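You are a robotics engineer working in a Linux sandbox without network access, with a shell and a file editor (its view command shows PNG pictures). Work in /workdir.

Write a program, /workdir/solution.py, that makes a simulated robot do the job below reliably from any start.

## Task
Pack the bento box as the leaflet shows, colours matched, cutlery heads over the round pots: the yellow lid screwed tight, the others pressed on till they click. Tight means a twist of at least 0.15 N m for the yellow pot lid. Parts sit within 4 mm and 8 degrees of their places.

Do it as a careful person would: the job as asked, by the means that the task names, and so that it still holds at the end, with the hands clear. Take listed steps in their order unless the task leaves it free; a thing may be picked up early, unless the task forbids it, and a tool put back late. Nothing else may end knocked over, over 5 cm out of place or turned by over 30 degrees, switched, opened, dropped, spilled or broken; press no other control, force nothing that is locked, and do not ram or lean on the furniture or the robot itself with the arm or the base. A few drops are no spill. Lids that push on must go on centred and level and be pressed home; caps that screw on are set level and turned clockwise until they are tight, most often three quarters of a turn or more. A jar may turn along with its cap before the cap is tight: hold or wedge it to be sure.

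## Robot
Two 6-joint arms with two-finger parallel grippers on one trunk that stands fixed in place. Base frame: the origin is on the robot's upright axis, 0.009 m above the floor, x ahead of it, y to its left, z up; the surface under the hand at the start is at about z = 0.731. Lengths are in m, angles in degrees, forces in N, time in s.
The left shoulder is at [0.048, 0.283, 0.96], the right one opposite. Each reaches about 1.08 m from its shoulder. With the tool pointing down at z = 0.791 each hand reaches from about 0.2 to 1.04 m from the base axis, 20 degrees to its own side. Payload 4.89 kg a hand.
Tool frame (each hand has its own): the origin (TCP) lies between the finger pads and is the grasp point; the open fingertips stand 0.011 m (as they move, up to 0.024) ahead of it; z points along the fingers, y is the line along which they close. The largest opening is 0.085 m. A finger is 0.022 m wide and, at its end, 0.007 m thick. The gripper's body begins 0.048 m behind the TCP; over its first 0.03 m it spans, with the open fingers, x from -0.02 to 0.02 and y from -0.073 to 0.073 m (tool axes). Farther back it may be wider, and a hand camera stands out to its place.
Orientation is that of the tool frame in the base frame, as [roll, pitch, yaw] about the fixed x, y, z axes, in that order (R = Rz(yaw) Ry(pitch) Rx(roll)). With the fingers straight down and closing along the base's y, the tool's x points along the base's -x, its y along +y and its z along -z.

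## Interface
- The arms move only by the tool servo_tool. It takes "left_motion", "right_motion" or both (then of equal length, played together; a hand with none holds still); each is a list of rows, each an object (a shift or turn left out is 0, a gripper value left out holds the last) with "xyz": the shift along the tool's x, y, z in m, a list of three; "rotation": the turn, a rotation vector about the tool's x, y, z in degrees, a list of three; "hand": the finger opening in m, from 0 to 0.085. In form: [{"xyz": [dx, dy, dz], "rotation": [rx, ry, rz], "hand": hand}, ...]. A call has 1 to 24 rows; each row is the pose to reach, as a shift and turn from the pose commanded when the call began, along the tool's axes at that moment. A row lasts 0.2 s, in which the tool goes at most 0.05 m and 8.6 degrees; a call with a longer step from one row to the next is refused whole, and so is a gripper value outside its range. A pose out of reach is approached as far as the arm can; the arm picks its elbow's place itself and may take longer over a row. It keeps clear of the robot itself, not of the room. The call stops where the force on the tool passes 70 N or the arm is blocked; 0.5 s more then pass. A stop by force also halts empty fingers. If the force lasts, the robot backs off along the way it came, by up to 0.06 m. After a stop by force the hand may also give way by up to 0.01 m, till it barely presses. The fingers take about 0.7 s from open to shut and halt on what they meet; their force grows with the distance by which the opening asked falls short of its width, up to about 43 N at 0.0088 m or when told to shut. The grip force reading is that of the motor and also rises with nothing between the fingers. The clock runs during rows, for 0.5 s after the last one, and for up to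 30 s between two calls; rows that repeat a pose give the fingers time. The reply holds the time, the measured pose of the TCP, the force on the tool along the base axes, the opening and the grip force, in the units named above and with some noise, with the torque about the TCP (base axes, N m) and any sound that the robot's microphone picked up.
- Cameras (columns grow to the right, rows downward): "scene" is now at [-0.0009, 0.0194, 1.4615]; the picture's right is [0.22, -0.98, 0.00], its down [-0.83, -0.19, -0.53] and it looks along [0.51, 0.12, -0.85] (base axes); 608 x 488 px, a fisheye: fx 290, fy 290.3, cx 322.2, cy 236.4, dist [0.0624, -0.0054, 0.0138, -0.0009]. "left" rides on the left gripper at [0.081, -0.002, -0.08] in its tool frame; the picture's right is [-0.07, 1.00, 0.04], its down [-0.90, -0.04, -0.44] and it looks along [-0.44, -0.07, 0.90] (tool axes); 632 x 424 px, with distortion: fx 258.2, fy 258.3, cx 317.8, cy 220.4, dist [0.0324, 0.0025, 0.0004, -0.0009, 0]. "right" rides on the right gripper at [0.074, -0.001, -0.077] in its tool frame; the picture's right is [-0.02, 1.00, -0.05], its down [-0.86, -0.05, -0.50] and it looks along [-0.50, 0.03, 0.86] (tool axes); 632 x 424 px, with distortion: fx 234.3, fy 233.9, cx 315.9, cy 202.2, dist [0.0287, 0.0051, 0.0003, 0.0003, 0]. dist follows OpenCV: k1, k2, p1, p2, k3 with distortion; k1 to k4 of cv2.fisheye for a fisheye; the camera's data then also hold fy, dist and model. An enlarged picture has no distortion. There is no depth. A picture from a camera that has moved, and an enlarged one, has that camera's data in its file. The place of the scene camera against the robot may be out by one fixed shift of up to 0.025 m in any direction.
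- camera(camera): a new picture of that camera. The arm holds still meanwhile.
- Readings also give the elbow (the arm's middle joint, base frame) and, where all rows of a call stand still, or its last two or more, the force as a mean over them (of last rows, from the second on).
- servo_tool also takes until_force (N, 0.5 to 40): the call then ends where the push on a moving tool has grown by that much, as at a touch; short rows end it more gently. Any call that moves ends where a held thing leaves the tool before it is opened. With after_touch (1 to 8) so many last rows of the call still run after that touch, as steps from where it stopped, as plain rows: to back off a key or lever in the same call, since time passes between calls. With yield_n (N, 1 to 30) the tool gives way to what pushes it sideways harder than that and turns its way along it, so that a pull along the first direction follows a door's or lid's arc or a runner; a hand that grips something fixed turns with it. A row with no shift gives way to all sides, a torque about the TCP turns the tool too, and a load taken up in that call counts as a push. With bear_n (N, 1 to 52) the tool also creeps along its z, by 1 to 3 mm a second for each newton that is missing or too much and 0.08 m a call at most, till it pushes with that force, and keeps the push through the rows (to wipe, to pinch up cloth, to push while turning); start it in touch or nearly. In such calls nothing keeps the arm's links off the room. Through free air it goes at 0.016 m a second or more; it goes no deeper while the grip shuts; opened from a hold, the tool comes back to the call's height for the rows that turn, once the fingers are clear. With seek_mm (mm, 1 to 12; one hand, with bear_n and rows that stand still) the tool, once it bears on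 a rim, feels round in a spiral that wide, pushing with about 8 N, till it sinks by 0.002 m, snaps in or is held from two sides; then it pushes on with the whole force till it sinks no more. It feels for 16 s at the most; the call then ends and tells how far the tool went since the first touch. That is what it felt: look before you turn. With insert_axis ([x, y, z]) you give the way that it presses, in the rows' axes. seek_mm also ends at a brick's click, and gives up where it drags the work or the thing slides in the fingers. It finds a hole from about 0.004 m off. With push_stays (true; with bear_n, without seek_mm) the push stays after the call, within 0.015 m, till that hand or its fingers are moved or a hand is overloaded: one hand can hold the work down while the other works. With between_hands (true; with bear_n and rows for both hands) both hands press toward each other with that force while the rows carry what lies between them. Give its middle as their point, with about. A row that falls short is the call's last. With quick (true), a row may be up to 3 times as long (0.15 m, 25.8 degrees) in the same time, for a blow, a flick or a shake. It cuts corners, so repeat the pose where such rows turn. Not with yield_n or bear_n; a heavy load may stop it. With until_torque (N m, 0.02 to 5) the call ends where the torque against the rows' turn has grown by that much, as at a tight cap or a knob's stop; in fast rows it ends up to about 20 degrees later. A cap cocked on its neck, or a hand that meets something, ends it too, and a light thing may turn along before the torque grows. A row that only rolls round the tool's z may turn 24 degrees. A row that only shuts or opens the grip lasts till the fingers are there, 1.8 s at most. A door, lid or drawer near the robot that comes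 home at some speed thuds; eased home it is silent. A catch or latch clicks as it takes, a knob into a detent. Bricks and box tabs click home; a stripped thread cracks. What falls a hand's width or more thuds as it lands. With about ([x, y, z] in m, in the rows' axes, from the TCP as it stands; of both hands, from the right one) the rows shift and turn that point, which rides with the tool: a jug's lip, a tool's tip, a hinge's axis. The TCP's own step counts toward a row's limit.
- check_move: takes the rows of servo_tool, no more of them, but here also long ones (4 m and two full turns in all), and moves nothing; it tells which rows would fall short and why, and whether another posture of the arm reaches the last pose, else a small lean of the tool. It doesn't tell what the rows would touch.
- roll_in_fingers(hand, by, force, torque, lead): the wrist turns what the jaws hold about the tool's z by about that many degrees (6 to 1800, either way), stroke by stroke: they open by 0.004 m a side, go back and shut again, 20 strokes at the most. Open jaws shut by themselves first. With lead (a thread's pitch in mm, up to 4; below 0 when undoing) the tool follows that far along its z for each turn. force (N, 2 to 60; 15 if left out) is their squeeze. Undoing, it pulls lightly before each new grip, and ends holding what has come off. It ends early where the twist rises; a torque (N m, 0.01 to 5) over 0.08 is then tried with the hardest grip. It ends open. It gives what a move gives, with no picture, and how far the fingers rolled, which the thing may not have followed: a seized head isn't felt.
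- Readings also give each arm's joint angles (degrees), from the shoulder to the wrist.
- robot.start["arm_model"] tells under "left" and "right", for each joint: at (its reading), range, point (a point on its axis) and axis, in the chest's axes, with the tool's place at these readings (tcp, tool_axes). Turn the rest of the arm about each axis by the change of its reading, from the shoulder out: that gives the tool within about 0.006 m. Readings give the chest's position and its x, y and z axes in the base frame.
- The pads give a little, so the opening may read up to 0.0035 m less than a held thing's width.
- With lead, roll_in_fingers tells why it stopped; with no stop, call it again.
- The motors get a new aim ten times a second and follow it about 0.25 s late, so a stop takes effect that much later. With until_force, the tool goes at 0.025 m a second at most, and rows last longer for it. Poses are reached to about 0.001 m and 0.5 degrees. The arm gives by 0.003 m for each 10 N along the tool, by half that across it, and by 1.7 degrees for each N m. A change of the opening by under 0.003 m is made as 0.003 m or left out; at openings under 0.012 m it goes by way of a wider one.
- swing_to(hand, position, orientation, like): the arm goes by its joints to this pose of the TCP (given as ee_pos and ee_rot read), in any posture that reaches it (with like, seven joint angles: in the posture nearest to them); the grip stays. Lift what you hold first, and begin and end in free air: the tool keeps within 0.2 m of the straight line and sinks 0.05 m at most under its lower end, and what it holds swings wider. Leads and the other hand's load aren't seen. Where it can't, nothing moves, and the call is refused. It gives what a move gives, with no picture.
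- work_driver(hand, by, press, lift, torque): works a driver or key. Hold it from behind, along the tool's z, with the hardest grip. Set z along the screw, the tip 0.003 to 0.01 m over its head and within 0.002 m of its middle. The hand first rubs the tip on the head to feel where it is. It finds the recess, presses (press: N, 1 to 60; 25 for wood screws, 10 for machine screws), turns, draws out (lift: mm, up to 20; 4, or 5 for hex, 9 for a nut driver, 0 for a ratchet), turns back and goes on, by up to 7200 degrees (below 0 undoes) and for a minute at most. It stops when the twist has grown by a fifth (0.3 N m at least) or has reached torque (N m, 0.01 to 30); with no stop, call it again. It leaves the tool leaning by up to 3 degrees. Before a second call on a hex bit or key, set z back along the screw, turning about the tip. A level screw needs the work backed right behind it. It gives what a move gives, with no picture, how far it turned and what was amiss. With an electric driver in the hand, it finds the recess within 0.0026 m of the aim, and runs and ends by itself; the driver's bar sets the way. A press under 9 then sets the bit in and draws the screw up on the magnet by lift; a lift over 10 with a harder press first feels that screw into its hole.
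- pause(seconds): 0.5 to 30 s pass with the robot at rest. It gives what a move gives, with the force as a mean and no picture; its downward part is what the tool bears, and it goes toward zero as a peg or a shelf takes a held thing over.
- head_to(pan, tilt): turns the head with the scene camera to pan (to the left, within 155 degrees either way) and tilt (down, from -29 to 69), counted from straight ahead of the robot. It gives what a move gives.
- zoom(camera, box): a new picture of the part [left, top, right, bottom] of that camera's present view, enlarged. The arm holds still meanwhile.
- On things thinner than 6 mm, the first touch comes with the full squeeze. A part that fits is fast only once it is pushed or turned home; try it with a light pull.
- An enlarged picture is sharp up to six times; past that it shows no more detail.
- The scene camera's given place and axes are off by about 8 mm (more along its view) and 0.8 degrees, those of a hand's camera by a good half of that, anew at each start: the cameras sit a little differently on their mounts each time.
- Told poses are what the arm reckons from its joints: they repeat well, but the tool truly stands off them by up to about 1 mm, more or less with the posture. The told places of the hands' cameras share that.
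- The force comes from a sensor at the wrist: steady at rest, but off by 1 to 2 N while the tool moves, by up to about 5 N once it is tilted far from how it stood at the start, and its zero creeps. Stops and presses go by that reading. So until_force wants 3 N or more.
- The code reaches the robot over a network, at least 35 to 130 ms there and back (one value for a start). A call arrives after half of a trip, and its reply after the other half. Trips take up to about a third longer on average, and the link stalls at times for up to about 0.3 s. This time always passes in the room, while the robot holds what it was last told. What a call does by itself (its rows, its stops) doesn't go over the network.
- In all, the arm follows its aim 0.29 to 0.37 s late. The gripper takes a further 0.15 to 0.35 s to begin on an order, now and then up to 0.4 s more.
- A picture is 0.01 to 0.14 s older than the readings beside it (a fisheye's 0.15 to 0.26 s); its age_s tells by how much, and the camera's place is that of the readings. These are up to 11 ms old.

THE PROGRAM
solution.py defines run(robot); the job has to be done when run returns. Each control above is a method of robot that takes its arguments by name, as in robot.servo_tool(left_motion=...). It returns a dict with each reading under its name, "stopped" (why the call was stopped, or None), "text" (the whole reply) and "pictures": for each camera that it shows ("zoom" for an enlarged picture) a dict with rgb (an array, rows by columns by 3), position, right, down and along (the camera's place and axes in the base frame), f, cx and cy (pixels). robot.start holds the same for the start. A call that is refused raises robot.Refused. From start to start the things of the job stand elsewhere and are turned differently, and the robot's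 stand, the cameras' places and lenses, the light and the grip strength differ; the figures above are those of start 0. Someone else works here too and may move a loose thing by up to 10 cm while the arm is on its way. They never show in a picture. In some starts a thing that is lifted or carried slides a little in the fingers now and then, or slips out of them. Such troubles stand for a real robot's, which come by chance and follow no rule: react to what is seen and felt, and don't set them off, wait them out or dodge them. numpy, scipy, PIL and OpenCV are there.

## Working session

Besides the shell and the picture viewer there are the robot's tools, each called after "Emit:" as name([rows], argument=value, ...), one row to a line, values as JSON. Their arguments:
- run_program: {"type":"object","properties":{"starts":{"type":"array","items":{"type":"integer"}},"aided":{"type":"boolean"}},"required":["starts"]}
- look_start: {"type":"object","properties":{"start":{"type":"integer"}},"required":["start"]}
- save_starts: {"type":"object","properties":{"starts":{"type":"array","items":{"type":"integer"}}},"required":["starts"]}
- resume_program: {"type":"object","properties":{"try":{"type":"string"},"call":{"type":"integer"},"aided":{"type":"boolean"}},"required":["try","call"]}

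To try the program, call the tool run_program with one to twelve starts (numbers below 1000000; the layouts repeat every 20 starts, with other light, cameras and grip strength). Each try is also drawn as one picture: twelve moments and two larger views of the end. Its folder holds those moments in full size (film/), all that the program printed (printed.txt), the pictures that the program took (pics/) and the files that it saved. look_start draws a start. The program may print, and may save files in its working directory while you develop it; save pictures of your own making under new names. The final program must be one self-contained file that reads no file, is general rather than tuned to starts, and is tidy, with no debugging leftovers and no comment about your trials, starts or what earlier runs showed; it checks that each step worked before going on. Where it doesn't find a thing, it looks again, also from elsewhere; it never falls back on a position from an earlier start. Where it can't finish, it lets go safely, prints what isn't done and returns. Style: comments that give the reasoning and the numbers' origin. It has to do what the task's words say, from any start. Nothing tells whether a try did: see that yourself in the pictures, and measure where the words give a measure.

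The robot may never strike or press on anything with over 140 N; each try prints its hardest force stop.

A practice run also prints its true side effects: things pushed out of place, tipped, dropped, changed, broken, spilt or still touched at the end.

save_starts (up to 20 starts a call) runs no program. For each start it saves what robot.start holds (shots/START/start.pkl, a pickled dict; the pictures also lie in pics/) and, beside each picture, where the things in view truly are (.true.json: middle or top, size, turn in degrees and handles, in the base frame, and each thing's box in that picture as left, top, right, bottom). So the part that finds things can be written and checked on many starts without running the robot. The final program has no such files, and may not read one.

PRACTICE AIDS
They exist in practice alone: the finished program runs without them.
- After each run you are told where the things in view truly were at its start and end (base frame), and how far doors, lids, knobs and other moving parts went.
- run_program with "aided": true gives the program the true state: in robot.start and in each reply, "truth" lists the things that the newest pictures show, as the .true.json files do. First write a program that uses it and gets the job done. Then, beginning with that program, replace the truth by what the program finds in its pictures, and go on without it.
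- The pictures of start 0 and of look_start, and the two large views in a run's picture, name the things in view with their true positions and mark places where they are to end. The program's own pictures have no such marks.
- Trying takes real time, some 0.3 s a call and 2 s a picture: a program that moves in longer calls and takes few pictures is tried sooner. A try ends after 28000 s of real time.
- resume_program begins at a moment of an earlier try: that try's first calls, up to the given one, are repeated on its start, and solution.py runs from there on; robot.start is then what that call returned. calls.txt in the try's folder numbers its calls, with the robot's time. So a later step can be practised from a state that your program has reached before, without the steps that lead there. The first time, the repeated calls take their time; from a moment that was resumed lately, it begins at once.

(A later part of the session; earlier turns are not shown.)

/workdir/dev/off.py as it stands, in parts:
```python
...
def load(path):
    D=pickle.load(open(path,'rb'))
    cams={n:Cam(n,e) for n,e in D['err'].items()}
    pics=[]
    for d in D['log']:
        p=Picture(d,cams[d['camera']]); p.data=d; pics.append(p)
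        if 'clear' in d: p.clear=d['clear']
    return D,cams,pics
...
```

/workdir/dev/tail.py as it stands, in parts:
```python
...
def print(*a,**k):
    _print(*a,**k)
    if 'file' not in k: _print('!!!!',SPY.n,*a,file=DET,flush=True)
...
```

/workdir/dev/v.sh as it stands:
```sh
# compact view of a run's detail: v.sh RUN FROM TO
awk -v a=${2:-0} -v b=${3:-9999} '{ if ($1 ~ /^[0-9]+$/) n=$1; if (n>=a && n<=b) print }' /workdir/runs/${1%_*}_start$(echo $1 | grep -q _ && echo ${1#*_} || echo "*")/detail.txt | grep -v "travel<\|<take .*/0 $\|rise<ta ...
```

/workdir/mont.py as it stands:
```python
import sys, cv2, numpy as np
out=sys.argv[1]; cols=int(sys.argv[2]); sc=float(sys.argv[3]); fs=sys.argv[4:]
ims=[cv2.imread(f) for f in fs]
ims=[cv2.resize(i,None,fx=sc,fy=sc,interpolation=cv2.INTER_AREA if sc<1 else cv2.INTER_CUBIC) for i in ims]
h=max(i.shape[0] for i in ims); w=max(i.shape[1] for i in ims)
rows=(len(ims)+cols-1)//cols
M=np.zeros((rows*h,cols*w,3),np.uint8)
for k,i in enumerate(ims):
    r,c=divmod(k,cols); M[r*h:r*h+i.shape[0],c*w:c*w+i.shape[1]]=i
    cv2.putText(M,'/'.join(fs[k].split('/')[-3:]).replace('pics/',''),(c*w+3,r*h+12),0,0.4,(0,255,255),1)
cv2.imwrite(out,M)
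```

Emit:
resume_program(try="026_start22", call=503, aided=true)

```text
start 22: the program ran to its end; ended at 1055 s after 69 calls; force stops 0; side effects: none; picture: runs/027_start22/film.png
truly, at the start (base frame, m): bento box middle [0.68, 0.01, 0.769], turned -95.0 degrees; ice pack middle [0.539, 0.074, 0.754], turned 163.0 degrees; divider middle [0.487, -0.132, 0.759], turned -4.0 degrees; divider middle [0.496, -0.171, 0.759], turned -4.0 degrees; lettuce tub middle [0.61, -0.198, 0.751], turned 62.0 degrees; mince tub middle [0.81, -0.157, 0.751], turned -109.0 degrees; salsa pot middle [0.734, -0.363, 0.751], turned 89.0 degrees; dressing pot middle [0.72, -0.185, 0.751], turned 103.0 degrees; travel fork middle [0.499, 0.46, 0.736], turned -86.0 degrees; travel spoon middle [0.469, 0.129, 0.736], turned -105.0 degrees; cutlery rest middle [0.569, 0.325, 0.738], turned -99.0 degrees; green tub lid middle [0.512, -0.42, 0.737], turned 51.0 degrees; brown tub lid middle [0.56, -0.298, 0.737], turned 176.0 degrees; red pot lid middle [0.805, -0.439, 0.737], turned 3.0 degrees; yellow pot lid middle [0.723, -0.526, 0.737], turned 158.0 degrees; bento lid middle [0.751, 0.329, 0.75], turned 180.0 degrees
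truly, at the end (base frame, m): bento box middle [0.738, 0.038, 0.769], turned -94.0 degrees; ice pack middle [0.737, 0.038, 0.758], turned 86.0 degrees; divider middle [0.743, 0.1, 0.758], turned 85.0 degrees; divider middle [0.733, -0.023, 0.758], turned 86.0 degrees; lettuce tub middle [0.788, 0.097, 0.755], turned 86.0 degrees; mince tub middle [0.698, 0.104, 0.755], turned -94.0 degrees; salsa pot middle [0.778, -0.028, 0.755], turned 84.0 degrees; dressing pot middle [0.689, -0.02, 0.755], turned 96.0 degrees; travel fork middle [0.752, 0.032, 0.798], turned -94.0 degrees; travel spoon middle [0.724, 0.038, 0.795], turned -94.0 degrees; cutlery rest middle [0.738, 0.038, 0.789], turned -94.0 degrees; green tub lid middle [0.788, 0.097, 0.773], turned 86.0 degrees; brown tub lid middle [0.698, 0.104, 0.773], turned -94.0 degrees; red pot lid middle [0.778, -0.028, 0.773], turned -1.0 degrees; yellow pot lid middle [0.689, -0.02, 0.773], turned -16.0 degrees; bento lid middle [0.738, 0.038, 0.818], turned -95.0 degrees
left: [] calls 572 cpu 3
```

```bash
cd /workdir && echo '{}' > dev/cfg.json; sh dev/v.sh 027_22 503 572; ls runs/027_start22 runs/027_start22/dbg
```

```text
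 510 search fork [1.00 1.00] [499.1 459.5 730.2] -86.2
 512 search fork [0.98 0.85 0.13] [499.2 459.5 730.2] -86.2
== approach fork [499.2 459.5 730.5] -86.2 merit 8.1 room 88.3
 515 fit take fork 0.97 d [-0.6 0.2 0.1] [0.0 0.0 0.0] at [499.3 460.1 730.6] -86.1
517 l fingers<grips<take 2 p [498.5 483.1 757.7] [-179.9 0.1 93.8] F [0.0 -0.2 0.4] T [0.06 0.05 -0.02] w 13.0/34 
518 l move<rise<lift 5 p [498.0 482.7 777.7] [-179.9 0.1 93.8] F [0.3 -1.5 -0.5] T [0.20 0.11 -0.04] w 13.0/34 
519 l move<lift 7 p [498.3 482.5 844.0] [-180.0 0.0 93.8] F [-0.5 -1.2 -0.4] T [0.13 -0.01 -0.05] w 13.0/34 
 521 fit find_box box 1.00 d [0.4 0.4 -0.4] [0.0 0.0 0.7] at [737.7 38.9 730.0] -94.4
522 l move<sight<set_in 2 p [757.3 94.0 843.7] [179.8 -0.2 85.7] F [-0.2 -1.0 0.1] T [0.13 0.04 -0.03] w 13.0/35 
 521 fit sight cutlery rest 1.00 d [3.0 0.5 0.0] [0.0 0.0 0.0] at [738.1 35.3 780.6] -94.2
 524 fit held fork 0.92 d [-0.4 0.2 -0.2] [0.0 0.0 -0.0] at [755.9 71.5 816.2] -94.3
 524 fit held fork 0.94 d [-0.1 0.2 -0.6] [0.0 -0.0 -0.0] at [755.9 71.2 815.8] -94.3
 524 fit held fork 0.94 d [-0.1 0.2 4.4] [0.0 -0.0 -0.0] at [755.9 71.2 815.8] -94.3
 524 fit held fork 0.94 d [-0.1 0.2 9.4] [0.0 -0.0 -0.0] at [755.9 71.2 815.8] -94.3
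 524 fit held fork 0.94 d [0.2 0.2 2.6] [0.0 -0.5 -0.0] at [755.9 70.9 815.0] -94.3
 524 fit held fork 0.89 d [-4.9 0.3 2.2] [0.0 -0.4 -0.0] at [755.9 70.0 814.6] -94.3
 524 fit held fork 0.71 d [-0.8 -0.1 6.4] [0.0 -0.9 -0.2] at [756.1 77.9 818.8] -94.5
== held fork seen [0.1 0.2 0.6] tilt 0.3 true [-1.1 0.4 0.1] 0
525 l move<set_in 3 p [754.5 56.1 844.3] [179.8 -0.2 85.7] F [0.4 -0.7 -0.8] T [0.09 0.13 -0.04] w 13.0/33 
526 l feel<lower<set_in 5 p [754.7 56.3 827.4] [179.8 -0.2 85.7] F [0.1 -0.8 -0.2] T [0.13 0.08 -0.04] w 13.0/33 
527 l feel<lower<set_in 11 p [754.3 56.0 820.7] [179.8 -0.1 85.7] F [0.4 -0.6 0.1] T [0.05 0.13 -0.04] w 13.0/34 stopped in row 8 (
528 l move<lower<set_in 3 p [755.3 56.0 825.5] [179.8 -0.1 85.7] F [-0.1 -0.9 -0.4] T [0.11 0.04 -0.02] w 13.0/34 
529 l feel<lower<set_in 10 p [755.7 56.2 823.4] [179.7 -0.5 85.7] F [-0.4 -1.0 1.1] T [0.17 0.04 0.00] w 13.0/34 stopped in row 5 (
530 l move<lower<set_in 3 p [753.8 56.2 827.0] [-179.9 0.4 85.7] F [0.4 -0.7 -0.4] T [0.12 0.13 -0.06] w 13.0/34 
531 l feel<lower<set_in 11 p [753.3 56.3 819.2] [-179.9 0.7 85.7] F [-0.1 -0.9 1.5] T [-0.07 0.05 -0.03] w 13.0/34 stopped in row 9 (
== lower fork True off [-0.2 -0.9 -3.1] [0.1 -0.7 0.1]
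532 l fingers<let_go 2 p [753.1 56.3 819.2] [-179.9 0.3 85.8] F [0.3 -0.7 -0.4] T [0.10 0.11 -0.04] w 15.5/0 
533 l move<rise<withdraw<let_go 5 p [753.2 56.1 834.1] [-179.9 0.3 85.8] F [-0.1 -0.9 -0.1] T [0.12 0.05 -0.05] w 15.5/0 
534 l move<rise<withdraw<let_go 3 p [753.2 56.4 849.4] [-179.9 0.3 85.8] F [0.0 -0.7 -0.2] T [0.10 0.06 -0.05] w 15.5/0 
 538 fit find_box box 0.73 d [0.4 -0.4 -0.2] [0.0 0.0 -0.1] at [737.3 38.6 730.2] -94.5
539 l move<inspect 3 p [752.9 45.4 879.9] [-179.9 0.1 -94.3] F [0.4 -1.0 -0.3] T [0.13 0.10 -0.02] w 85.3/0 
 540 fit inspect fork 0.92 d [0.4 -1.0 0.0] [0.0 0.0 -0.2] at [751.2 32.8 788.3] -94.5
==== state 540 left [['box lid']] cpu 2
 542 search box lid [0.98 0.74] [750.5 328.7 729.8] -0.2
 544 search box lid [0.99 0.99 0.99] [750.4 328.7 729.7] -0.2
== approach box lid [750.4 328.7 730.5] -0.2 merit 8.6 room 92.1
 547 fit take box lid 0.98 d [0.6 0.2 -0.9] [0.0 0.0 -0.0] at [751.0 328.9 729.6] -0.2
549 l fingers<grips<take 2 p [750.4 328.8 774.9] [179.8 -0.4 179.8] F [-0.5 -0.8 -0.3] T [0.24 -0.01 0.01] w 16.9/34 
550 l move<rise<lift 5 p [750.1 328.5 794.6] [179.8 -0.3 179.8] F [0.4 -0.8 -2.4] T [0.10 0.12 -0.04] w 16.9/34 
551 l move<lift 7 p [750.0 328.8 861.4] [179.8 -0.2 179.8] F [0.7 -0.1 -2.1] T [0.02 0.17 -0.03] w 16.9/34 
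 553 fit find_box box 1.00 d [-0.2 -0.5 -0.0] [0.0 0.0 -0.2] at [736.8 38.8 730.4] -94.7
 554 fit held box lid 0.70 d [0.6 0.3 -0.8] [-0.2 -0.1 0.2] at [689.6 7.8 815.8] 85.6
 554 fit held box lid 0.58 d [-0.0 0.5 -1.6] [0.0 -0.0 0.2] at [689.4 7.2 815.0] 85.6
 554 fit held box lid 0.58 d [-0.0 0.5 3.4] [0.0 -0.0 0.2] at [689.4 7.2 815.0] 85.6
 554 fit held box lid 0.58 d [-0.0 0.5 8.3] [0.0 -0.0 0.2] at [689.4 7.2 815.0] 85.6
 554 fit held box lid 0.68 d [0.9 0.4 2.8] [-0.1 -0.3 0.1] at [689.6 8.1 815.4] 85.5
 554 fit held box lid 0.68 d [-5.2 0.4 2.8] [-0.1 -0.3 0.1] at [689.6 8.1 815.4] 85.5
 554 fit held box lid 0.69 d [6.8 0.4 2.8] [-0.1 -0.3 0.1] at [689.6 8.0 815.5] 85.5
== held box lid seen [-0.5 0.4 0.8] tilt 0.1 true [0.3 -0.1 -0.3] 0
555 l move<set_in 4 p [737.2 37.3 862.5] [179.8 -0.2 -94.6] F [0.0 -1.0 -2.0] T [0.13 0.07 -0.04] w 16.9/34 
556 l feel<lower<set_in 2 p [737.4 37.5 854.5] [179.8 -0.2 -94.6] F [-0.3 -0.7 -1.6] T [0.08 0.02 -0.02] w 16.9/34 
557 l feel<lower<set_in 11 p [737.6 37.7 843.9] [179.8 -0.2 -94.6] F [0.0 -0.9 -0.4] T [0.16 0.15 -0.03] w 16.9/34 stopped in row 10 
== lower box lid True off [-0.1 -0.4 -0.7] [-0.0 0.1 -0.2]
558 l fingers<let_go 2 p [737.6 37.7 843.9] [179.8 -0.2 -94.6] F [0.4 -1.2 -0.9] T [0.17 0.12 -0.02] w 20.2/0 
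559 l move<rise<withdraw<let_go 5 p [737.5 37.6 859.4] [179.8 -0.2 -94.6] F [-0.4 -0.2 -0.3] T [0.03 0.03 -0.04] w 20.2/0 
560 l move<rise<withdraw<let_go 2 p [737.6 37.8 868.6] [179.8 -0.2 -94.6] F [0.0 -0.5 -0.4] T [0.08 0.05 -0.05] w 20.2/0 
561 l move<lean_on<press_home 2 p [737.6 38.6 868.9] [179.8 -0.2 -94.6] F [0.4 -0.1 -0.3] T [0.02 0.10 -0.04] w 20.2/0 
562 l fingers<lean_on<press_home 2 p [737.6 38.5 868.9] [179.8 0.3 -94.6] F [0.0 -0.4 -0.5] T [0.06 0.05 -0.03] w 0.0/25 
563 l feel<lean_on<press_home 1 p [736.7 38.6 866.4] [179.8 0.3 -94.6] F [0.1 -0.6 -0.2] T [0.09 0.08 -0.04] w 0.0/26 
564 l feel<lean_on<press_home 8 p [737.0 38.5 861.4] [179.8 0.3 -94.6] F [0.3 -0.5 0.6] T [0.05 0.07 -0.04] w 0.0/26 stopped in row 7 (
== lean box lid 2.8
565 l bear<press_home 8 {'bear_n': 15} p [737.1 38.5 861.1] [-179.8 0.1 -94.6] F [-0.6 0.9 14.9] T [0.07 0.11 -0.02] w 0.0/24 
566 l bear<press_home 8 {'bear_n': 30} p [737.4 39.0 859.9] [-179.8 0.1 -94.6] F [-6.8 2.8 30.4] T [0.11 0.22 -0.01] w 0.0/23 heard: snap
567 l relax<lift_off<press_home 3 p [737.4 39.0 860.0] [-179.8 0.1 -94.6] F [0.9 0.1 10.8] T [0.06 0.09 -0.05] w 0.0/24 
568 l move<rise<lift_off<press_home 3 p [735.8 38.9 868.6] [179.9 0.2 -94.6] F [0.3 -0.7 0.1] T [0.08 0.11 -0.04] w 0.0/26 
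570 l move<inspect 2 p [734.0 7.3 879.6] [180.0 0.2 -94.6] F [0.3 -0.1 -0.3] T [0.03 0.10 -0.03] w 85.0/0 
 571 fit inspect box lid 0.93 d [0.6 0.9 0.0] [0.0 0.0 0.1] at [737.7 38.1 798.0] -94.5
==== state 571 left [] cpu 2
!!!! 572 left: [] calls 572 cpu 3
runs/027_start22:
calls.txt
dbg
detail.txt
film
film.png
pics
printed.txt
solution.py
state

runs/027_start22/dbg:
506.jpg
506.pkl
507.jpg
507.pkl
508.jpg
508.pkl
510.jpg
510.pkl
512.jpg
512.pkl
515.jpg
515.pkl
521.jpg
521.pkl
523.jpg
523.pkl
524.jpg
524.pkl
538.jpg
538.pkl
540.jpg
540.pkl
542.jpg
542.pkl
544.jpg
544.pkl
547.jpg
547.pkl
553.jpg
553.pkl
554.jpg
554.pkl
571.jpg
571.pkl
```

```bash
cd /workdir && python3 mont.py tmp/a.png 2 1.0 runs/027_start22/dbg/521.jpg runs/027_start22/dbg/523.jpg runs/027_start22/dbg/524.jpg runs/027_start22/dbg/540.jpg; grep -h "fit sight cutlery rest\|== lower fork\|== lower spoon\|inspect fork\|inspect spoon" runs/02[1256]_*/detail.txt | cut -c1-110 | awk '{$1=$1};1' | head -120
```

```text
462 fit sight cutlery rest 0.98 d [0.0 -0.1 0.0] [0.0 0.0 0.0] at [494.1 86.1 789.1] -100.0
== lower spoon True off [-0.2 0.3 -1.7] [-0.0 -0.2 -0.2]
477 fit inspect spoon 0.83 d [0.3 0.8 0.0] [0.0 0.0 0.0] at [480.2 88.3 796.8] -99.9
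491 fit sight cutlery rest 0.96 d [-0.0 0.1 0.0] [0.0 0.0 0.1] at [494.1 86.1 789.1] -100.0
== lower fork True off [0.2 -0.9 -1.5] [0.0 -0.1 0.3]
510 fit inspect fork 0.92 d [0.8 -0.4 0.0] [0.0 0.0 -0.4] at [508.3 83.0 796.8] -100.3
427 fit sight cutlery rest 0.95 d [0.1 0.1 0.0] [0.0 0.0 -0.0] at [548.4 34.8 796.1] 167.7
== lower spoon False off [-2.8 0.1 -6.5] [-0.0 -0.3 0.0]
456 fit sight cutlery rest 0.93 d [0.6 0.1 0.0] [0.0 0.0 0.1] at [547.9 34.7 796.1] 167.8
== lower spoon True off [0.3 -0.2 -1.3] [-0.0 0.0 0.1]
470 fit inspect spoon 0.90 d [0.1 0.3 0.0] [0.0 0.0 -0.0] at [550.7 48.1 803.6] 167.8
483 fit sight cutlery rest 0.97 d [-0.8 0.4 0.0] [0.0 0.0 -0.1] at [548.7 34.5 796.1] 167.7
== lower fork True off [-0.2 0.0 -1.2] [0.0 0.0 -0.3]
497 fit inspect fork 0.92 d [-0.4 -0.5 0.0] [0.0 0.0 -0.0] at [546.1 20.6 803.6] 167.6
526 fit sight cutlery rest 0.94 d [-0.2 -0.1 0.0] [0.0 0.0 0.1] at [651.5 -43.0 781.5] -92.2
== lower fork True off [-0.2 0.1 -1.3] [0.2 -0.1 0.1]
540 fit inspect fork 0.91 d [-0.0 0.0 0.0] [0.0 0.0 -0.1] at [664.3 -43.4 788.2] -92.3
554 fit sight cutlery rest 0.95 d [-0.0 -0.0 0.0] [0.0 0.0 -0.0] at [651.7 -43.0 781.5] -92.2
== lower spoon True off [-0.1 -0.3 -0.9] [-0.1 -0.0 0.1]
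569 fit inspect spoon 0.87 d [0.7 -0.4 0.0] [0.0 0.0 0.1] at [638.4 -42.7 788.2] -92.0
463 fit sight cutlery rest 0.83 d [-0.1 -0.1 0.0] [0.0 0.0 0.1] at [480.2 29.7 789.1] -179.5
== lower fork True off [1.7 0.1 -1.2] [-0.1 0.2 -0.0]
483 fit inspect fork 0.91 d [1.1 0.3 0.0] [0.0 0.0 -0.1] at [479.1 15.5 796.5] -179.5
497 fit sight cutlery rest 0.93 d [0.0 0.2 0.0] [0.0 0.0 -0.2] at [480.2 29.3 789.1] -179.6
== lower spoon True off [0.4 0.1 -0.7] [-0.1 -0.1 -0.1]
512 fit inspect spoon 0.88 d [0.7 0.3 0.0] [0.0 0.0 0.1] at [479.2 43.4 796.5] -179.5
438 fit sight cutlery rest 0.96 d [-0.8 0.5 0.0] [0.0 0.0 -0.2] at [681.9 13.7 780.8] -95.0
== lower spoon True off [-0.0 -0.2 -1.0] [0.1 0.2 -0.2]
452 fit inspect spoon 0.85 d [0.0 -0.0 0.0] [0.0 0.0 0.5] at [667.2 15.2 788.5] -94.7
466 fit sight cutlery rest 0.93 d [-0.0 0.3 0.0] [0.0 0.0 0.1] at [682.1 14.0 780.8] -94.9
== lower fork True off [-0.4 0.4 -1.0] [-0.0 -0.2 -0.1]
481 fit inspect fork 0.91 d [0.0 0.2 0.0] [0.0 0.0 0.2] at [697.0 12.3 788.5] -94.8
453 fit sight cutlery rest 0.84 d [-1.8 -0.3 0.0] [0.0 0.0 0.1] at [557.9 -22.6 792.6] -167.0
== lower fork True off [1.3 -0.4 -1.3] [0.2 -0.1 0.0]
473 fit inspect fork 0.91 d [1.1 0.5 0.0] [0.0 0.0 0.0] at [560.7 -37.2 800.1] -166.9
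486 fit sight cutlery rest 0.92 d [-0.5 0.4 0.0] [0.0 0.0 -0.1] at [558.8 -22.8 792.6] -167.1
== lower spoon True off [1.4 -0.1 -1.4] [0.0 0.1 -0.0]
506 fit inspect spoon 0.84 d [1.4 -0.2 0.0] [0.0 0.0 0.1] at [554.0 -8.7 800.1] -166.9
440 fit sight cutlery rest 0.96 d [-0.2 -0.1 0.0] [0.0 0.0 0.0] at [569.8 -3.7 781.9] -91.3
== lower spoon True off [-0.1 -0.1 -1.5] [-0.0 0.2 -0.2]
454 fit inspect spoon 0.86 d [0.3 0.7 0.0] [0.0 0.0 0.1] at [555.8 -3.4 789.4] -91.2
480 fit sight cutlery rest 0.96 d [-0.1 0.3 0.0] [0.0 0.0 -0.0] at [569.2 -3.8 781.9] -91.3
== lower fork True off [-0.2 -0.2 -0.8] [-0.1 -0.2 -0.3]
494 fit inspect fork 0.92 d [-0.7 -0.6 0.0] [0.0 0.0 -0.1] at [583.2 -3.4 789.4] -91.4
476 fit sight cutlery rest 0.99 d [-0.0 -0.0 0.0] [0.0 0.0 -0.2] at [711.9 -9.7 781.0] -85.0
== lower fork True off [-0.1 0.2 -1.0] [0.1 0.1 0.4]
490 fit inspect fork 0.88 d [1.2 -0.2 0.0] [0.0 0.0 -0.2] at [726.7 -9.3 788.8] -85.2
513 fit sight cutlery rest 0.95 d [-0.8 -0.2 0.0] [0.0 0.0 0.4] at [711.5 -8.5 781.0] -84.6
== lower spoon True off [-0.3 -0.0 -1.1] [0.1 0.1 0.2]
528 fit inspect spoon 0.85 d [-0.0 0.8 0.0] [0.0 0.0 0.3] at [697.4 -10.1 788.8] -84.4
447 fit sight cutlery rest 0.97 d [-0.0 0.2 0.0] [0.0 0.0 0.0] at [505.1 27.0 780.8] -90.5
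== lower spoon True off [-0.5 -0.1 -1.2] [-0.1 0.1 0.1]
462 fit inspect spoon 0.86 d [0.9 -0.7 0.0] [0.0 0.0 -0.0] at [489.7 27.1 788.5] -90.5
476 fit sight cutlery rest 0.95 d [-0.0 0.1 0.0] [0.0 0.0 0.0] at [505.4 27.2 780.8] -90.5
== lower fork True off [0.1 0.8 -1.1] [0.2 0.0 0.0]
491 fit inspect fork 0.95 d [-0.2 0.8 0.0] [0.0 0.0 0.1] at [520.3 27.8 788.5] -90.4
467 fit sight cutlery rest 0.98 d [0.0 -0.3 0.0] [0.0 0.0 0.0] at [592.2 79.9 793.9] 105.8
== lower spoon True off [-0.4 0.2 -1.0] [0.1 0.0 0.1]
481 fit inspect spoon 0.90 d [-1.0 0.4 0.0] [0.0 0.0 -0.0] at [606.1 82.4 801.3] 105.8
495 fit sight cutlery rest 1.00 d [-0.0 -0.7 0.0] [0.0 0.0 -0.6] at [593.1 80.1 793.9] 105.3
== lower fork True off [-0.3 1.2 -1.3] [0.0 0.2 0.0]
512 fit inspect fork 0.95 d [0.3 0.9 0.0] [0.0 0.0 0.1] at [578.6 75.9 801.3] 105.3
446 fit sight cutlery rest 0.96 d [0.7 -0.0 0.0] [0.0 0.0 -0.1] at [548.9 31.8 795.8] 167.3
== lower spoon True off [0.1 1.4 -1.5] [0.1 0.1 -0.2]
462 fit inspect spoon 0.94 d [0.2 -1.4 0.0] [0.0 0.0 0.0] at [552.6 46.7 803.2] 167.3
475 fit sight cutlery rest 0.98 d [-0.8 -0.1 0.0] [0.0 0.0 0.1] at [549.9 31.9 795.8] 167.4
== lower fork True off [1.2 0.1 -1.4] [0.2 0.2 -0.0]
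495 fit inspect fork 0.93 d [0.6 -0.4 0.0] [0.0 0.0 0.0] at [546.6 18.0 803.2] 167.4
468 fit sight cutlery rest 0.97 d [0.0 0.0 0.0] [0.0 0.0 -0.2] at [712.0 -11.4 780.2] -85.1
== lower fork False off [-1.3 -0.6 -7.6] [-0.1 0.4 -0.2]
485 fit sight cutlery rest 0.97 d [-0.0 0.5 0.0] [0.0 0.0 0.1] at [712.3 -11.5 780.2] -85.0
== lower fork True off [-0.3 4.7 -0.6] [-0.3 2.8 -0.1]
501 fit inspect fork 0.99 d [3.8 1.0 0.0] [0.0 0.0 0.2] at [731.6 -11.2 788.0] -85.0
506 fit inspect fork 0.95 d [2.4 1.0 0.0] [0.0 0.0 0.5] at [731.4 -9.4 788.0] -84.7
520 fit sight cutlery rest 0.91 d [-0.6 0.3 0.0] [0.0 0.0 0.2] at [715.4 -8.5 780.2] -85.0
== lower spoon True off [1.9 -0.4 -1.6] [0.1 0.1 -0.1]
541 fit inspect spoon 0.79 d [3.4 0.3 0.0] [0.0 0.0 0.2] at [701.4 -12.9 788.0] -84.9
464 fit sight cutlery rest 0.80 d [-0.4 0.3 0.0] [0.0 0.0 0.1] at [650.4 -120.4 781.5] -98.2
== lower fork True off [0.0 -0.5 -1.1] [-0.0 0.1 -0.0]
478 fit inspect fork 0.96 d [-0.2 0.7 0.0] [0.0 0.0 -0.1] at [664.3 -121.5 788.2] -98.3
492 fit sight cutlery rest 0.95 d [0.0 0.0 0.0] [0.0 0.0 -0.2] at [651.7 -119.7 781.5] -98.4
== lower spoon True off [0.3 0.2 -1.3] [0.1 -0.2 -0.1]
507 fit inspect spoon 0.90 d [0.1 0.6 0.0] [0.0 0.0 0.1] at [639.3 -117.2 788.2] -98.3
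451 fit sight cutlery rest 0.81 d [0.1 0.2 0.0] [0.0 0.0 -0.1] at [475.5 29.1 789.4] -179.8
== lower fork True off [0.1 0.1 -0.5] [-0.1 -0.0 -0.2]
465 fit inspect fork 0.80 d [0.0 -0.8 0.0] [0.0 0.0 -0.3] at [474.7 15.4 796.7] 179.9
479 fit sight cutlery rest 0.92 d [1.1 -0.0 0.0] [0.0 0.0 0.2] at [474.4 28.6 789.4] -179.6
== lower spoon True off [-0.1 -0.4 -1.4] [0.1 0.0 0.1]
494 fit inspect spoon 0.85 d [0.7 -0.2 0.0] [0.0 0.0 -0.2] at [472.7 43.3 796.7] -179.8
489 fit sight cutlery rest 0.89 d [0.1 0.0 0.0] [0.0 0.0 0.0] at [737.5 38.4 780.6] -94.3
== lower spoon True off [0.2 0.1 -0.5] [0.2 0.1 -0.0]
503 fit inspect spoon 0.79 d [-0.4 0.5 0.0] [0.0 0.0 0.0] at [723.2 38.7 788.3] -94.2
496 fit sight cutlery rest 0.72 d [0.6 0.3 0.0] [0.0 0.0 -0.0] at [562.1 -85.0 793.2] -172.8
== lower fork True off [0.6 0.3 -0.1] [0.1 0.2 -0.0]
510 fit inspect fork 0.84 d [0.4 -0.4 0.0] [0.0 0.0 -0.1] at [562.7 -99.4 800.7] -172.9
523 fit sight cutlery rest 0.82 d [-2.7 -0.2 0.0] [0.0 0.0 0.0] at [564.5 -84.8 793.2] -172.8
== lower spoon True off [1.6 0.1 -1.6] [0.1 0.1 0.2]
543 fit inspect spoon 0.81 d [1.6 0.2 0.0] [0.0 0.0 0.1] at [560.2 -71.0 800.7] -172.7
470 fit sight cutlery rest 0.98 d [2.6 0.4 0.0] [0.0 0.0 0.0] at [497.1 82.9 788.8] -100.6
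== lower spoon True off [0.1 0.7 -1.6] [-0.1 -0.1 -0.3]
485 fit inspect spoon 0.83 d [-0.0 0.9 0.0] [0.0 0.0 0.4] at [483.9 84.9 796.5] -100.2
499 fit sight cutlery rest 0.96 d [0.2 0.4 0.0] [0.0 0.0 0.1] at [497.6 82.8 788.8] -100.5
== lower fork True off [0.3 0.1 -0.5] [0.3 -0.4 -0.3]
514 fit inspect fork 0.84 d [-1.0 0.2 0.0] [0.0 0.0 0.2] at [512.8 80.4 796.5] -100.2
460 fit sight cutlery rest 0.75 d [0.6 0.1 0.0] [0.0 0.0 0.0] at [566.2 -4.2 781.6] -90.7
== lower spoon True off [0.2 -0.5 -0.8] [-0.2 -0.1 0.1]
474 fit inspect spoon 0.97 d [-0.6 0.5 0.0] [0.0 0.0 -0.0] at [551.9 -4.0 789.2] -90.6
489 fit sight cutlery rest 0.87 d [0.0 0.0 0.0] [0.0 0.0 0.1] at [566.5 -4.1 781.6] -90.6
== lower fork True off [0.5 -0.1 -0.4] [-0.0 -0.3 -0.1]
503 fit inspect fork 0.92 d [-0.3 0.4 0.0] [0.0 0.0 -0.2] at [581.1 -4.5 789.2] -90.6
484 fit sight cutlery rest 0.90 d [-0.5 -0.1 0.0] [0.0 0.0 0.1] at [651.6 -121.5 781.9] -98.6
== lower fork True off [-0.3 0.0 -0.9] [0.2 0.2 -0.2]
498 fit inspect fork 0.85 d [-0.7 0.1 0.0] [0.0 0.0 0.3] at [664.3 -123.6 788.6] -98.3
512 fit sight cutlery rest 0.98 d [2.1 -0.1 0.0] [0.0 0.0 -0.1] at [650.7 -123.8 781.9] -98.6
== lower spoon True off [0.2 0.4 -0.9] [0.1 -0.1 -0.2]
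527 fit inspect spoon 0.94 d [-0.0 0.3 0.0] [0.0 0.0 -0.2] at [638.0 -122.7 788.6] -98.8
```

View /workdir/tmp/a.png

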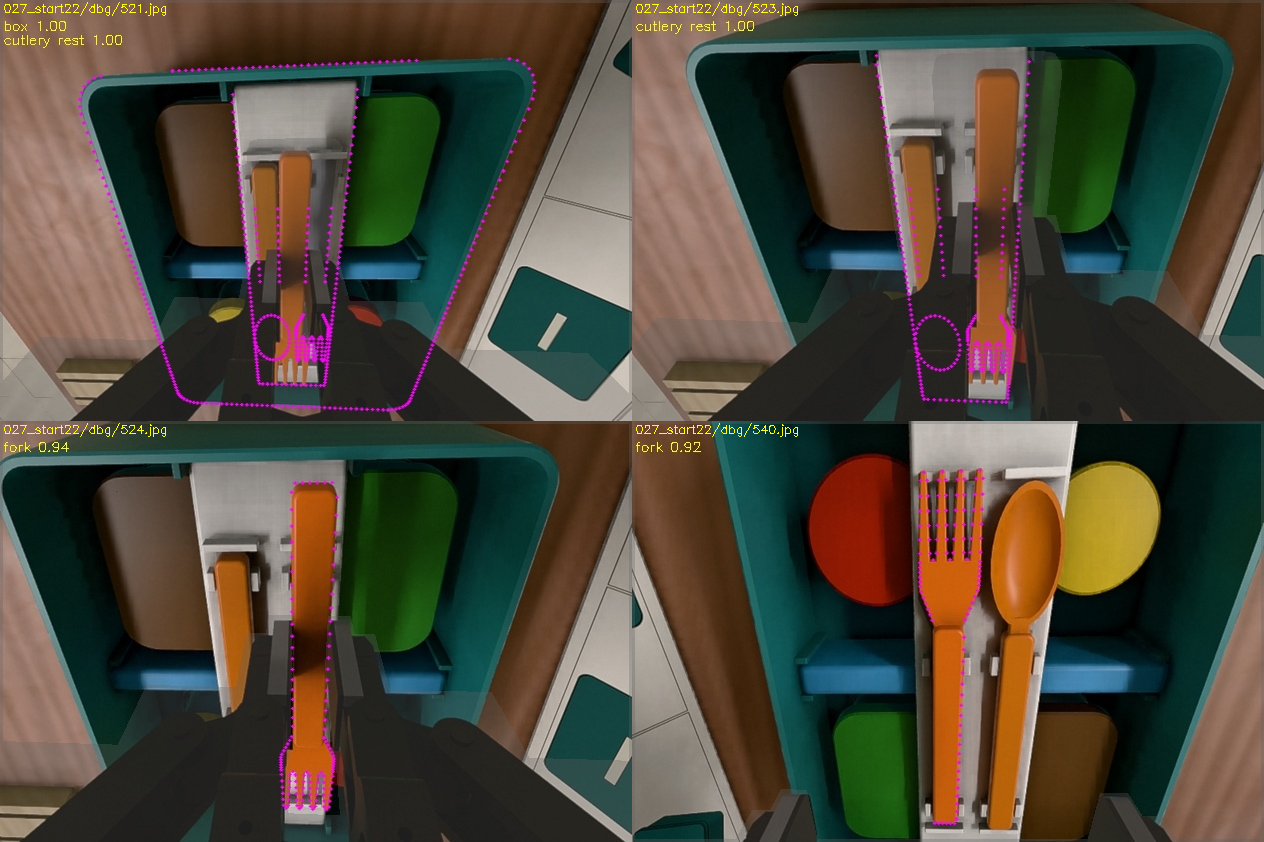

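```bash
cd /workdir && cat > dev/check.py <<'E'
# true end state of aided runs, in the box's frame (nominal mm off the place)
import sys,glob,pickle,re,numpy as np
PL={'ice pack':(0,0),'lettuce tub':(-59,43),'mince tub':(-59,-43),'salsa pot':(59,43),'dressing pot':(59,-43),'green tub lid':(-59,43),'brown tub lid':(-59,-43),'red pot lid':(59,43),'yellow pot lid':(59,-43),'cutlery rest':(0,0),'travel fork':(0,14),'travel spoon':(0,-14),'bento lid':(0,0),'divider':(58.7,0)}
rows={}
for d in sorted(glob.glob('/workdir/runs/%s_start*'%sys.argv[1])):
    fs=sorted(glob.glob(d+'/dbg/*.pkl'))
    st=sorted(glob.glob(d+'/state/*.pkl'),key=lambda f:int(f.split('/')[-1][:-4]))
    if not st: continue
    S=pickle.load(open(st[-1],'rb'))['d']; s=S['scale']
    T=None
    for f in fs[::-1][:12]:
        t=pickle.load(open(f,'rb')).get('truth')
        if t and len(t)>=15: T=t; break
    if not T: print(d,'no truth'); continue
    by={t['name']:t for t in T}; b=by['bento box']
    yaw=np.arctan2(-S['box'][0,1],S['box'][1,1]); R=np.array([[np.cos(yaw),np.sin(yaw),0],[-np.sin(yaw),np.cos(yaw),0],[0,0,1]])
    out=[]
    for t in T:
        if t['name'] in PL:
            p=R@(np.array(t['centre'])-b['centre'])*1000; q=np.array(PL[t['name']])*s
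            if t['name']=='divider': q=q*np.sign(p[0])
            rows.setdefault(t['name'],[]).append((d[14:],*(p[:2]-q),p[2]/s,t['tilt']))
for n,r in rows.items():
    a=np.array([x[1:] for x in r],float); m=np.median(a,0)
    print('%-15s n %d median %s'%(n,len(r),m.round(1)),'mad',np.median(abs(a-m),0).round(1))
    for x,v in zip(r,a):
        if np.hypot(*v[:2])<60 and (np.hypot(*v[:2])>2.8 or abs(v[2]-m[2])>1.3 or v[3]>1): print('      ',x[0],v.round(1))
E
python3 dev/check.py '02[1-7]'; python3 - <<'E'
import pickle
t=pickle.load(open('/workdir/runs/027_start22/dbg/540.pkl','rb'))['truth']
for x in t:
    if x['name'] in('travel fork','travel spoon','cutlery rest','bento box'): print(x)
E
```

```text
ice pack        n 28 median [-0.1 -0.4 -9.9  0. ] mad [0.3 1.4 0.4 0. ]
divider         n 56 median [-0.3  0.1 -9.7  0. ] mad [0.9 0.6 0.3 0. ]
       025_start25 [-0.9 11.4 -9.5  0. ]
       025_start25 [ -7.   22.7 -23.7  90. ]
lettuce tub     n 28 median [  0.1  -0.1 -13.1   0. ] mad [0.3 0.4 0.5 0. ]
mince tub       n 28 median [  0.   -0.  -13.1   0. ] mad [0.4 0.4 0.5 0. ]
salsa pot       n 28 median [  0.   -0.1 -13.    0. ] mad [0.8 0.5 0.5 0. ]
       025_start25 [-10.   11.3 -12.3   0. ]
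dressing pot    n 28 median [ -0.3   0.7 -13.    0. ] mad [0.5 0.7 0.5 0. ]
       025_start25 [  8.3  12.7 -12.3   0. ]
travel fork     n 28 median [-0.3 -0.2 24.4  0. ] mad [1.9 1.1 0.4 0. ]
       025_start28 [ 2.5  1.9 24.3  0. ]
       027_start22 [ 4.8 -0.3 27.5  2. ]
travel spoon    n 28 median [-0.6  0.2 24.6  0. ] mad [2.1 0.8 0.3 0. ]
       022_start1 [-3.1  0.2 24.7  0. ]
       025_start24 [-2.8  0.4 23.7  0. ]
       025_start27 [-2.6 -1.7 24.6  0. ]
       026_start25 [ 3.4  2.2 24.7  0. ]
       026_start49 [ 4.   0.4 24.8  0. ]
cutlery rest    n 28 median [ 0.  -0.1 18.8  0. ] mad [1.  0.9 0.5 0. ]
green tub lid   n 28 median [ 0.1 -0.2  3.7  0. ] mad [0.3 0.5 0.4 0. ]
brown tub lid   n 28 median [ 0.1 -0.   3.5  0. ] mad [0.4 0.4 0.4 0. ]
red pot lid     n 28 median [0.  0.1 3.8 0. ] mad [0.8 0.5 0.3 0. ]
yellow pot lid  n 28 median [-0.3  0.9  3.8  0. ] mad [0.5 0.8 0.3 0. ]
bento lid       n 28 median [ 0.   0.  46.2  0. ] mad [0.  0.  0.3 0. ]
{'name': 'bento box', 'centre': [0.738, 0.038, 0.769], 'size': [0.24, 0.183, 0.076], 'yaw': -94.0, 'tilt': 0, 'foot_top_z': [0.731, 0.807]}
{'name': 'travel fork', 'centre': [0.752, 0.032, 0.798], 'size': [0.158, 0.023, 0.01], 'yaw': -94.0, 'tilt': 2, 'foot_top_z': [0.79, 0.806]}
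{'name': 'travel spoon', 'centre': [0.723, 0.038, 0.795], 'size': [0.158, 0.026, 0.01], 'yaw': -94.0, 'tilt': 0, 'foot_top_z': [0.79, 0.799]}
{'name': 'cutlery rest', 'centre': [0.738, 0.038, 0.789], 'size': [0.228, 0.057, 0.015], 'yaw': -94.0, 'tilt': 0, 'foot_top_z': [0.781, 0.796]}
```

```bash
cd /workdir && cat > dev/check2.py <<'E'
import sys,glob,pickle,re,numpy as np
for d in sorted(glob.glob('/workdir/runs/%s_start*'%sys.argv[1])):
    st=sorted(glob.glob(d+'/state/*.pkl'),key=lambda f:int(f.split('/')[-1][:-4]))
    if not st: continue
    S=pickle.load(open(st[-1],'rb'))['d']; s=S['scale']
    line='%-12s s%.2f '%(d[14:],s)
    for l in open(d+'/detail.txt'):
        m=re.match(r'\s*(\d+) fit inspect (cutlery rest|fork|spoon|box lid) .* (\S+)$',l)
        if not m: continue
        T=pickle.load(open(d+'/dbg/%03d.pkl'%int(m[1]),'rb')).get('truth')
        if not T: continue
        by={t['name']:t for t in T}; b=by['bento box']
        y0=np.degrees(np.arctan2(-S['box'][0,1],S['box'][1,1])); yaw=np.radians(y0+(b['yaw']-y0+90)%180-90); R=np.array([np.cos(yaw),np.sin(yaw),0])
        def off(a,c):
            if a not in by or c not in by: return '  - '
            v=np.array(by[a]['centre'])-by[c]['centre']
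            return '%4.1f'%(1000*R@v) if np.linalg.norm(v)<0.04 else '  - '
        line+='| %s r%s '%(m[2][:2],off('cutlery rest','bento box'))+('f%s s%s '%(off('travel fork','cutlery rest'),off('travel spoon','cutlery rest')) if m[2][0]!='c' else '')
    print(line)
E
python3 dev/check2.py '02[1-7]'
```

```text
021_start5   s1.05 | cu r 0.0 | sp r 0.0 f  -  s-0.5 | fo r 0.0 f-0.5 s-0.3 | bo r-1.0 f 0.5 s 0.5 
021_start7   s1.01 | cu r 0.0 | sp r 1.0 f  -  s-1.2 | fo r 0.0 f-1.0 s-0.2 | bo r 0.2 f-1.0 s-0.2 
021_start9   s0.92 | cu r 0.0 | fo r 0.0 f-0.5 s  -  | sp r-0.0 f-0.4 s 0.5 | bo r 0.0 f-0.5 s 0.5 
022_start1   s1.01 | cu r-2.0 | fo r-2.0 f 0.0 s  -  | sp r-2.0 f 0.0 s-0.0 | bo r-2.0 f 0.0 s-1.0 
022_start2   s1.06 | cu r 1.0 | sp r 1.0 f  -  s-0.7 | fo r 1.0 f-1.3 s-0.8 | bo r 1.1 f-0.4 s-0.8 
022_start29  s0.92 
022_start3   s1.04 | cu r-0.2 | fo r-0.2 f-0.5 s  -  | sp r-1.0 f 0.2 s-0.5 | bo r-1.0 f 0.2 s-0.2 
022_start6   s1.04 | cu r-1.0 | sp r-1.0 f  -  s 0.3 | fo r-1.0 f-0.2 s 0.3 | bo r 0.0 f-1.2 s-0.8 
022_start8   s1.07 | cu r 0.0 | fo r 0.0 f 0.3 s  -  | sp r 0.0 f 0.3 s-1.3 | bo r 0.1 f 0.3 s-1.3 
024_start20  s1.04 
024_start24  s1.01 
024_start25  s1.05 
024_start27  s1.02 
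024_start28  s1.07 
024_start29  s0.92 
025_start20  s1.05 | cu r 1.0 | sp r 1.0 f  -  s 0.3 | fo r 1.0 f-0.3 s 0.3 | bo r 1.0 f-0.3 s 0.3 
025_start24  s1.01 | cu r-0.7 | sp r-1.0 f  -  s-0.7 | fo r-1.0 f 0.0 s-1.7 | bo r-1.0 f 0.0 s-1.9 
025_start25  s1.05 
025_start27  s1.02 | cu r 0.0 | sp r-1.0 f  -  s-0.5 | fo r-1.0 f 0.7 s-0.7 | bo r-1.0 f-0.0 s-1.5 
025_start28  s1.07 | cu r-0.9 | fo r 2.1 f 0.3 s  -  | fo r 2.1 f 0.3 s  -  | sp r 2.1 f 0.4 s-0.3 | bo r 2.1 f 0.4 s-0.2 
025_start29  s0.92 | cu r 0.0 | fo r 0.0 f-0.8 s  -  | sp r 0.0 f-0.8 s-0.2 | bo r-1.0 f-1.0 s-0.3 
026_start21  s1.01 | cu r 1.0 | fo r 1.0 f 0.0 s  -  | sp r 1.0 f 0.0 s 2.0 | bo r 0.0 f 0.0 s 2.0 
026_start22  s1.05 | cu r 0.0 | sp r 0.0 f  -  s-0.0 
026_start23  s1.04 | cu r 1.1 | fo r 1.1 f 1.0 s  -  | sp r 0.1 f 2.1 s 0.0 | bo r 0.0 f 1.8 s 0.3 
026_start25  s1.05 | cu r 0.0 | sp r-0.2 f  -  s 2.9 | fo r 0.8 f 1.3 s 2.9 | bo r 0.8 f 1.3 s 2.7 
026_start26  s1.04 | cu r-1.0 | sp r-1.0 f  -  s-0.0 | fo r-1.0 f 0.0 s-0.0 | bo r-1.0 f 0.7 s 0.3 
026_start49  s0.93 | cu r 0.0 | fo r 0.0 f-0.1 s  -  | sp r 1.0 f-0.1 s 2.0 | bo r 0.8 f 0.9 s 3.2 
027_start22  s1.05 | fo r 0.0 f 5.0 s 1.0 | bo r 0.0 f 5.0 s 1.0 
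```

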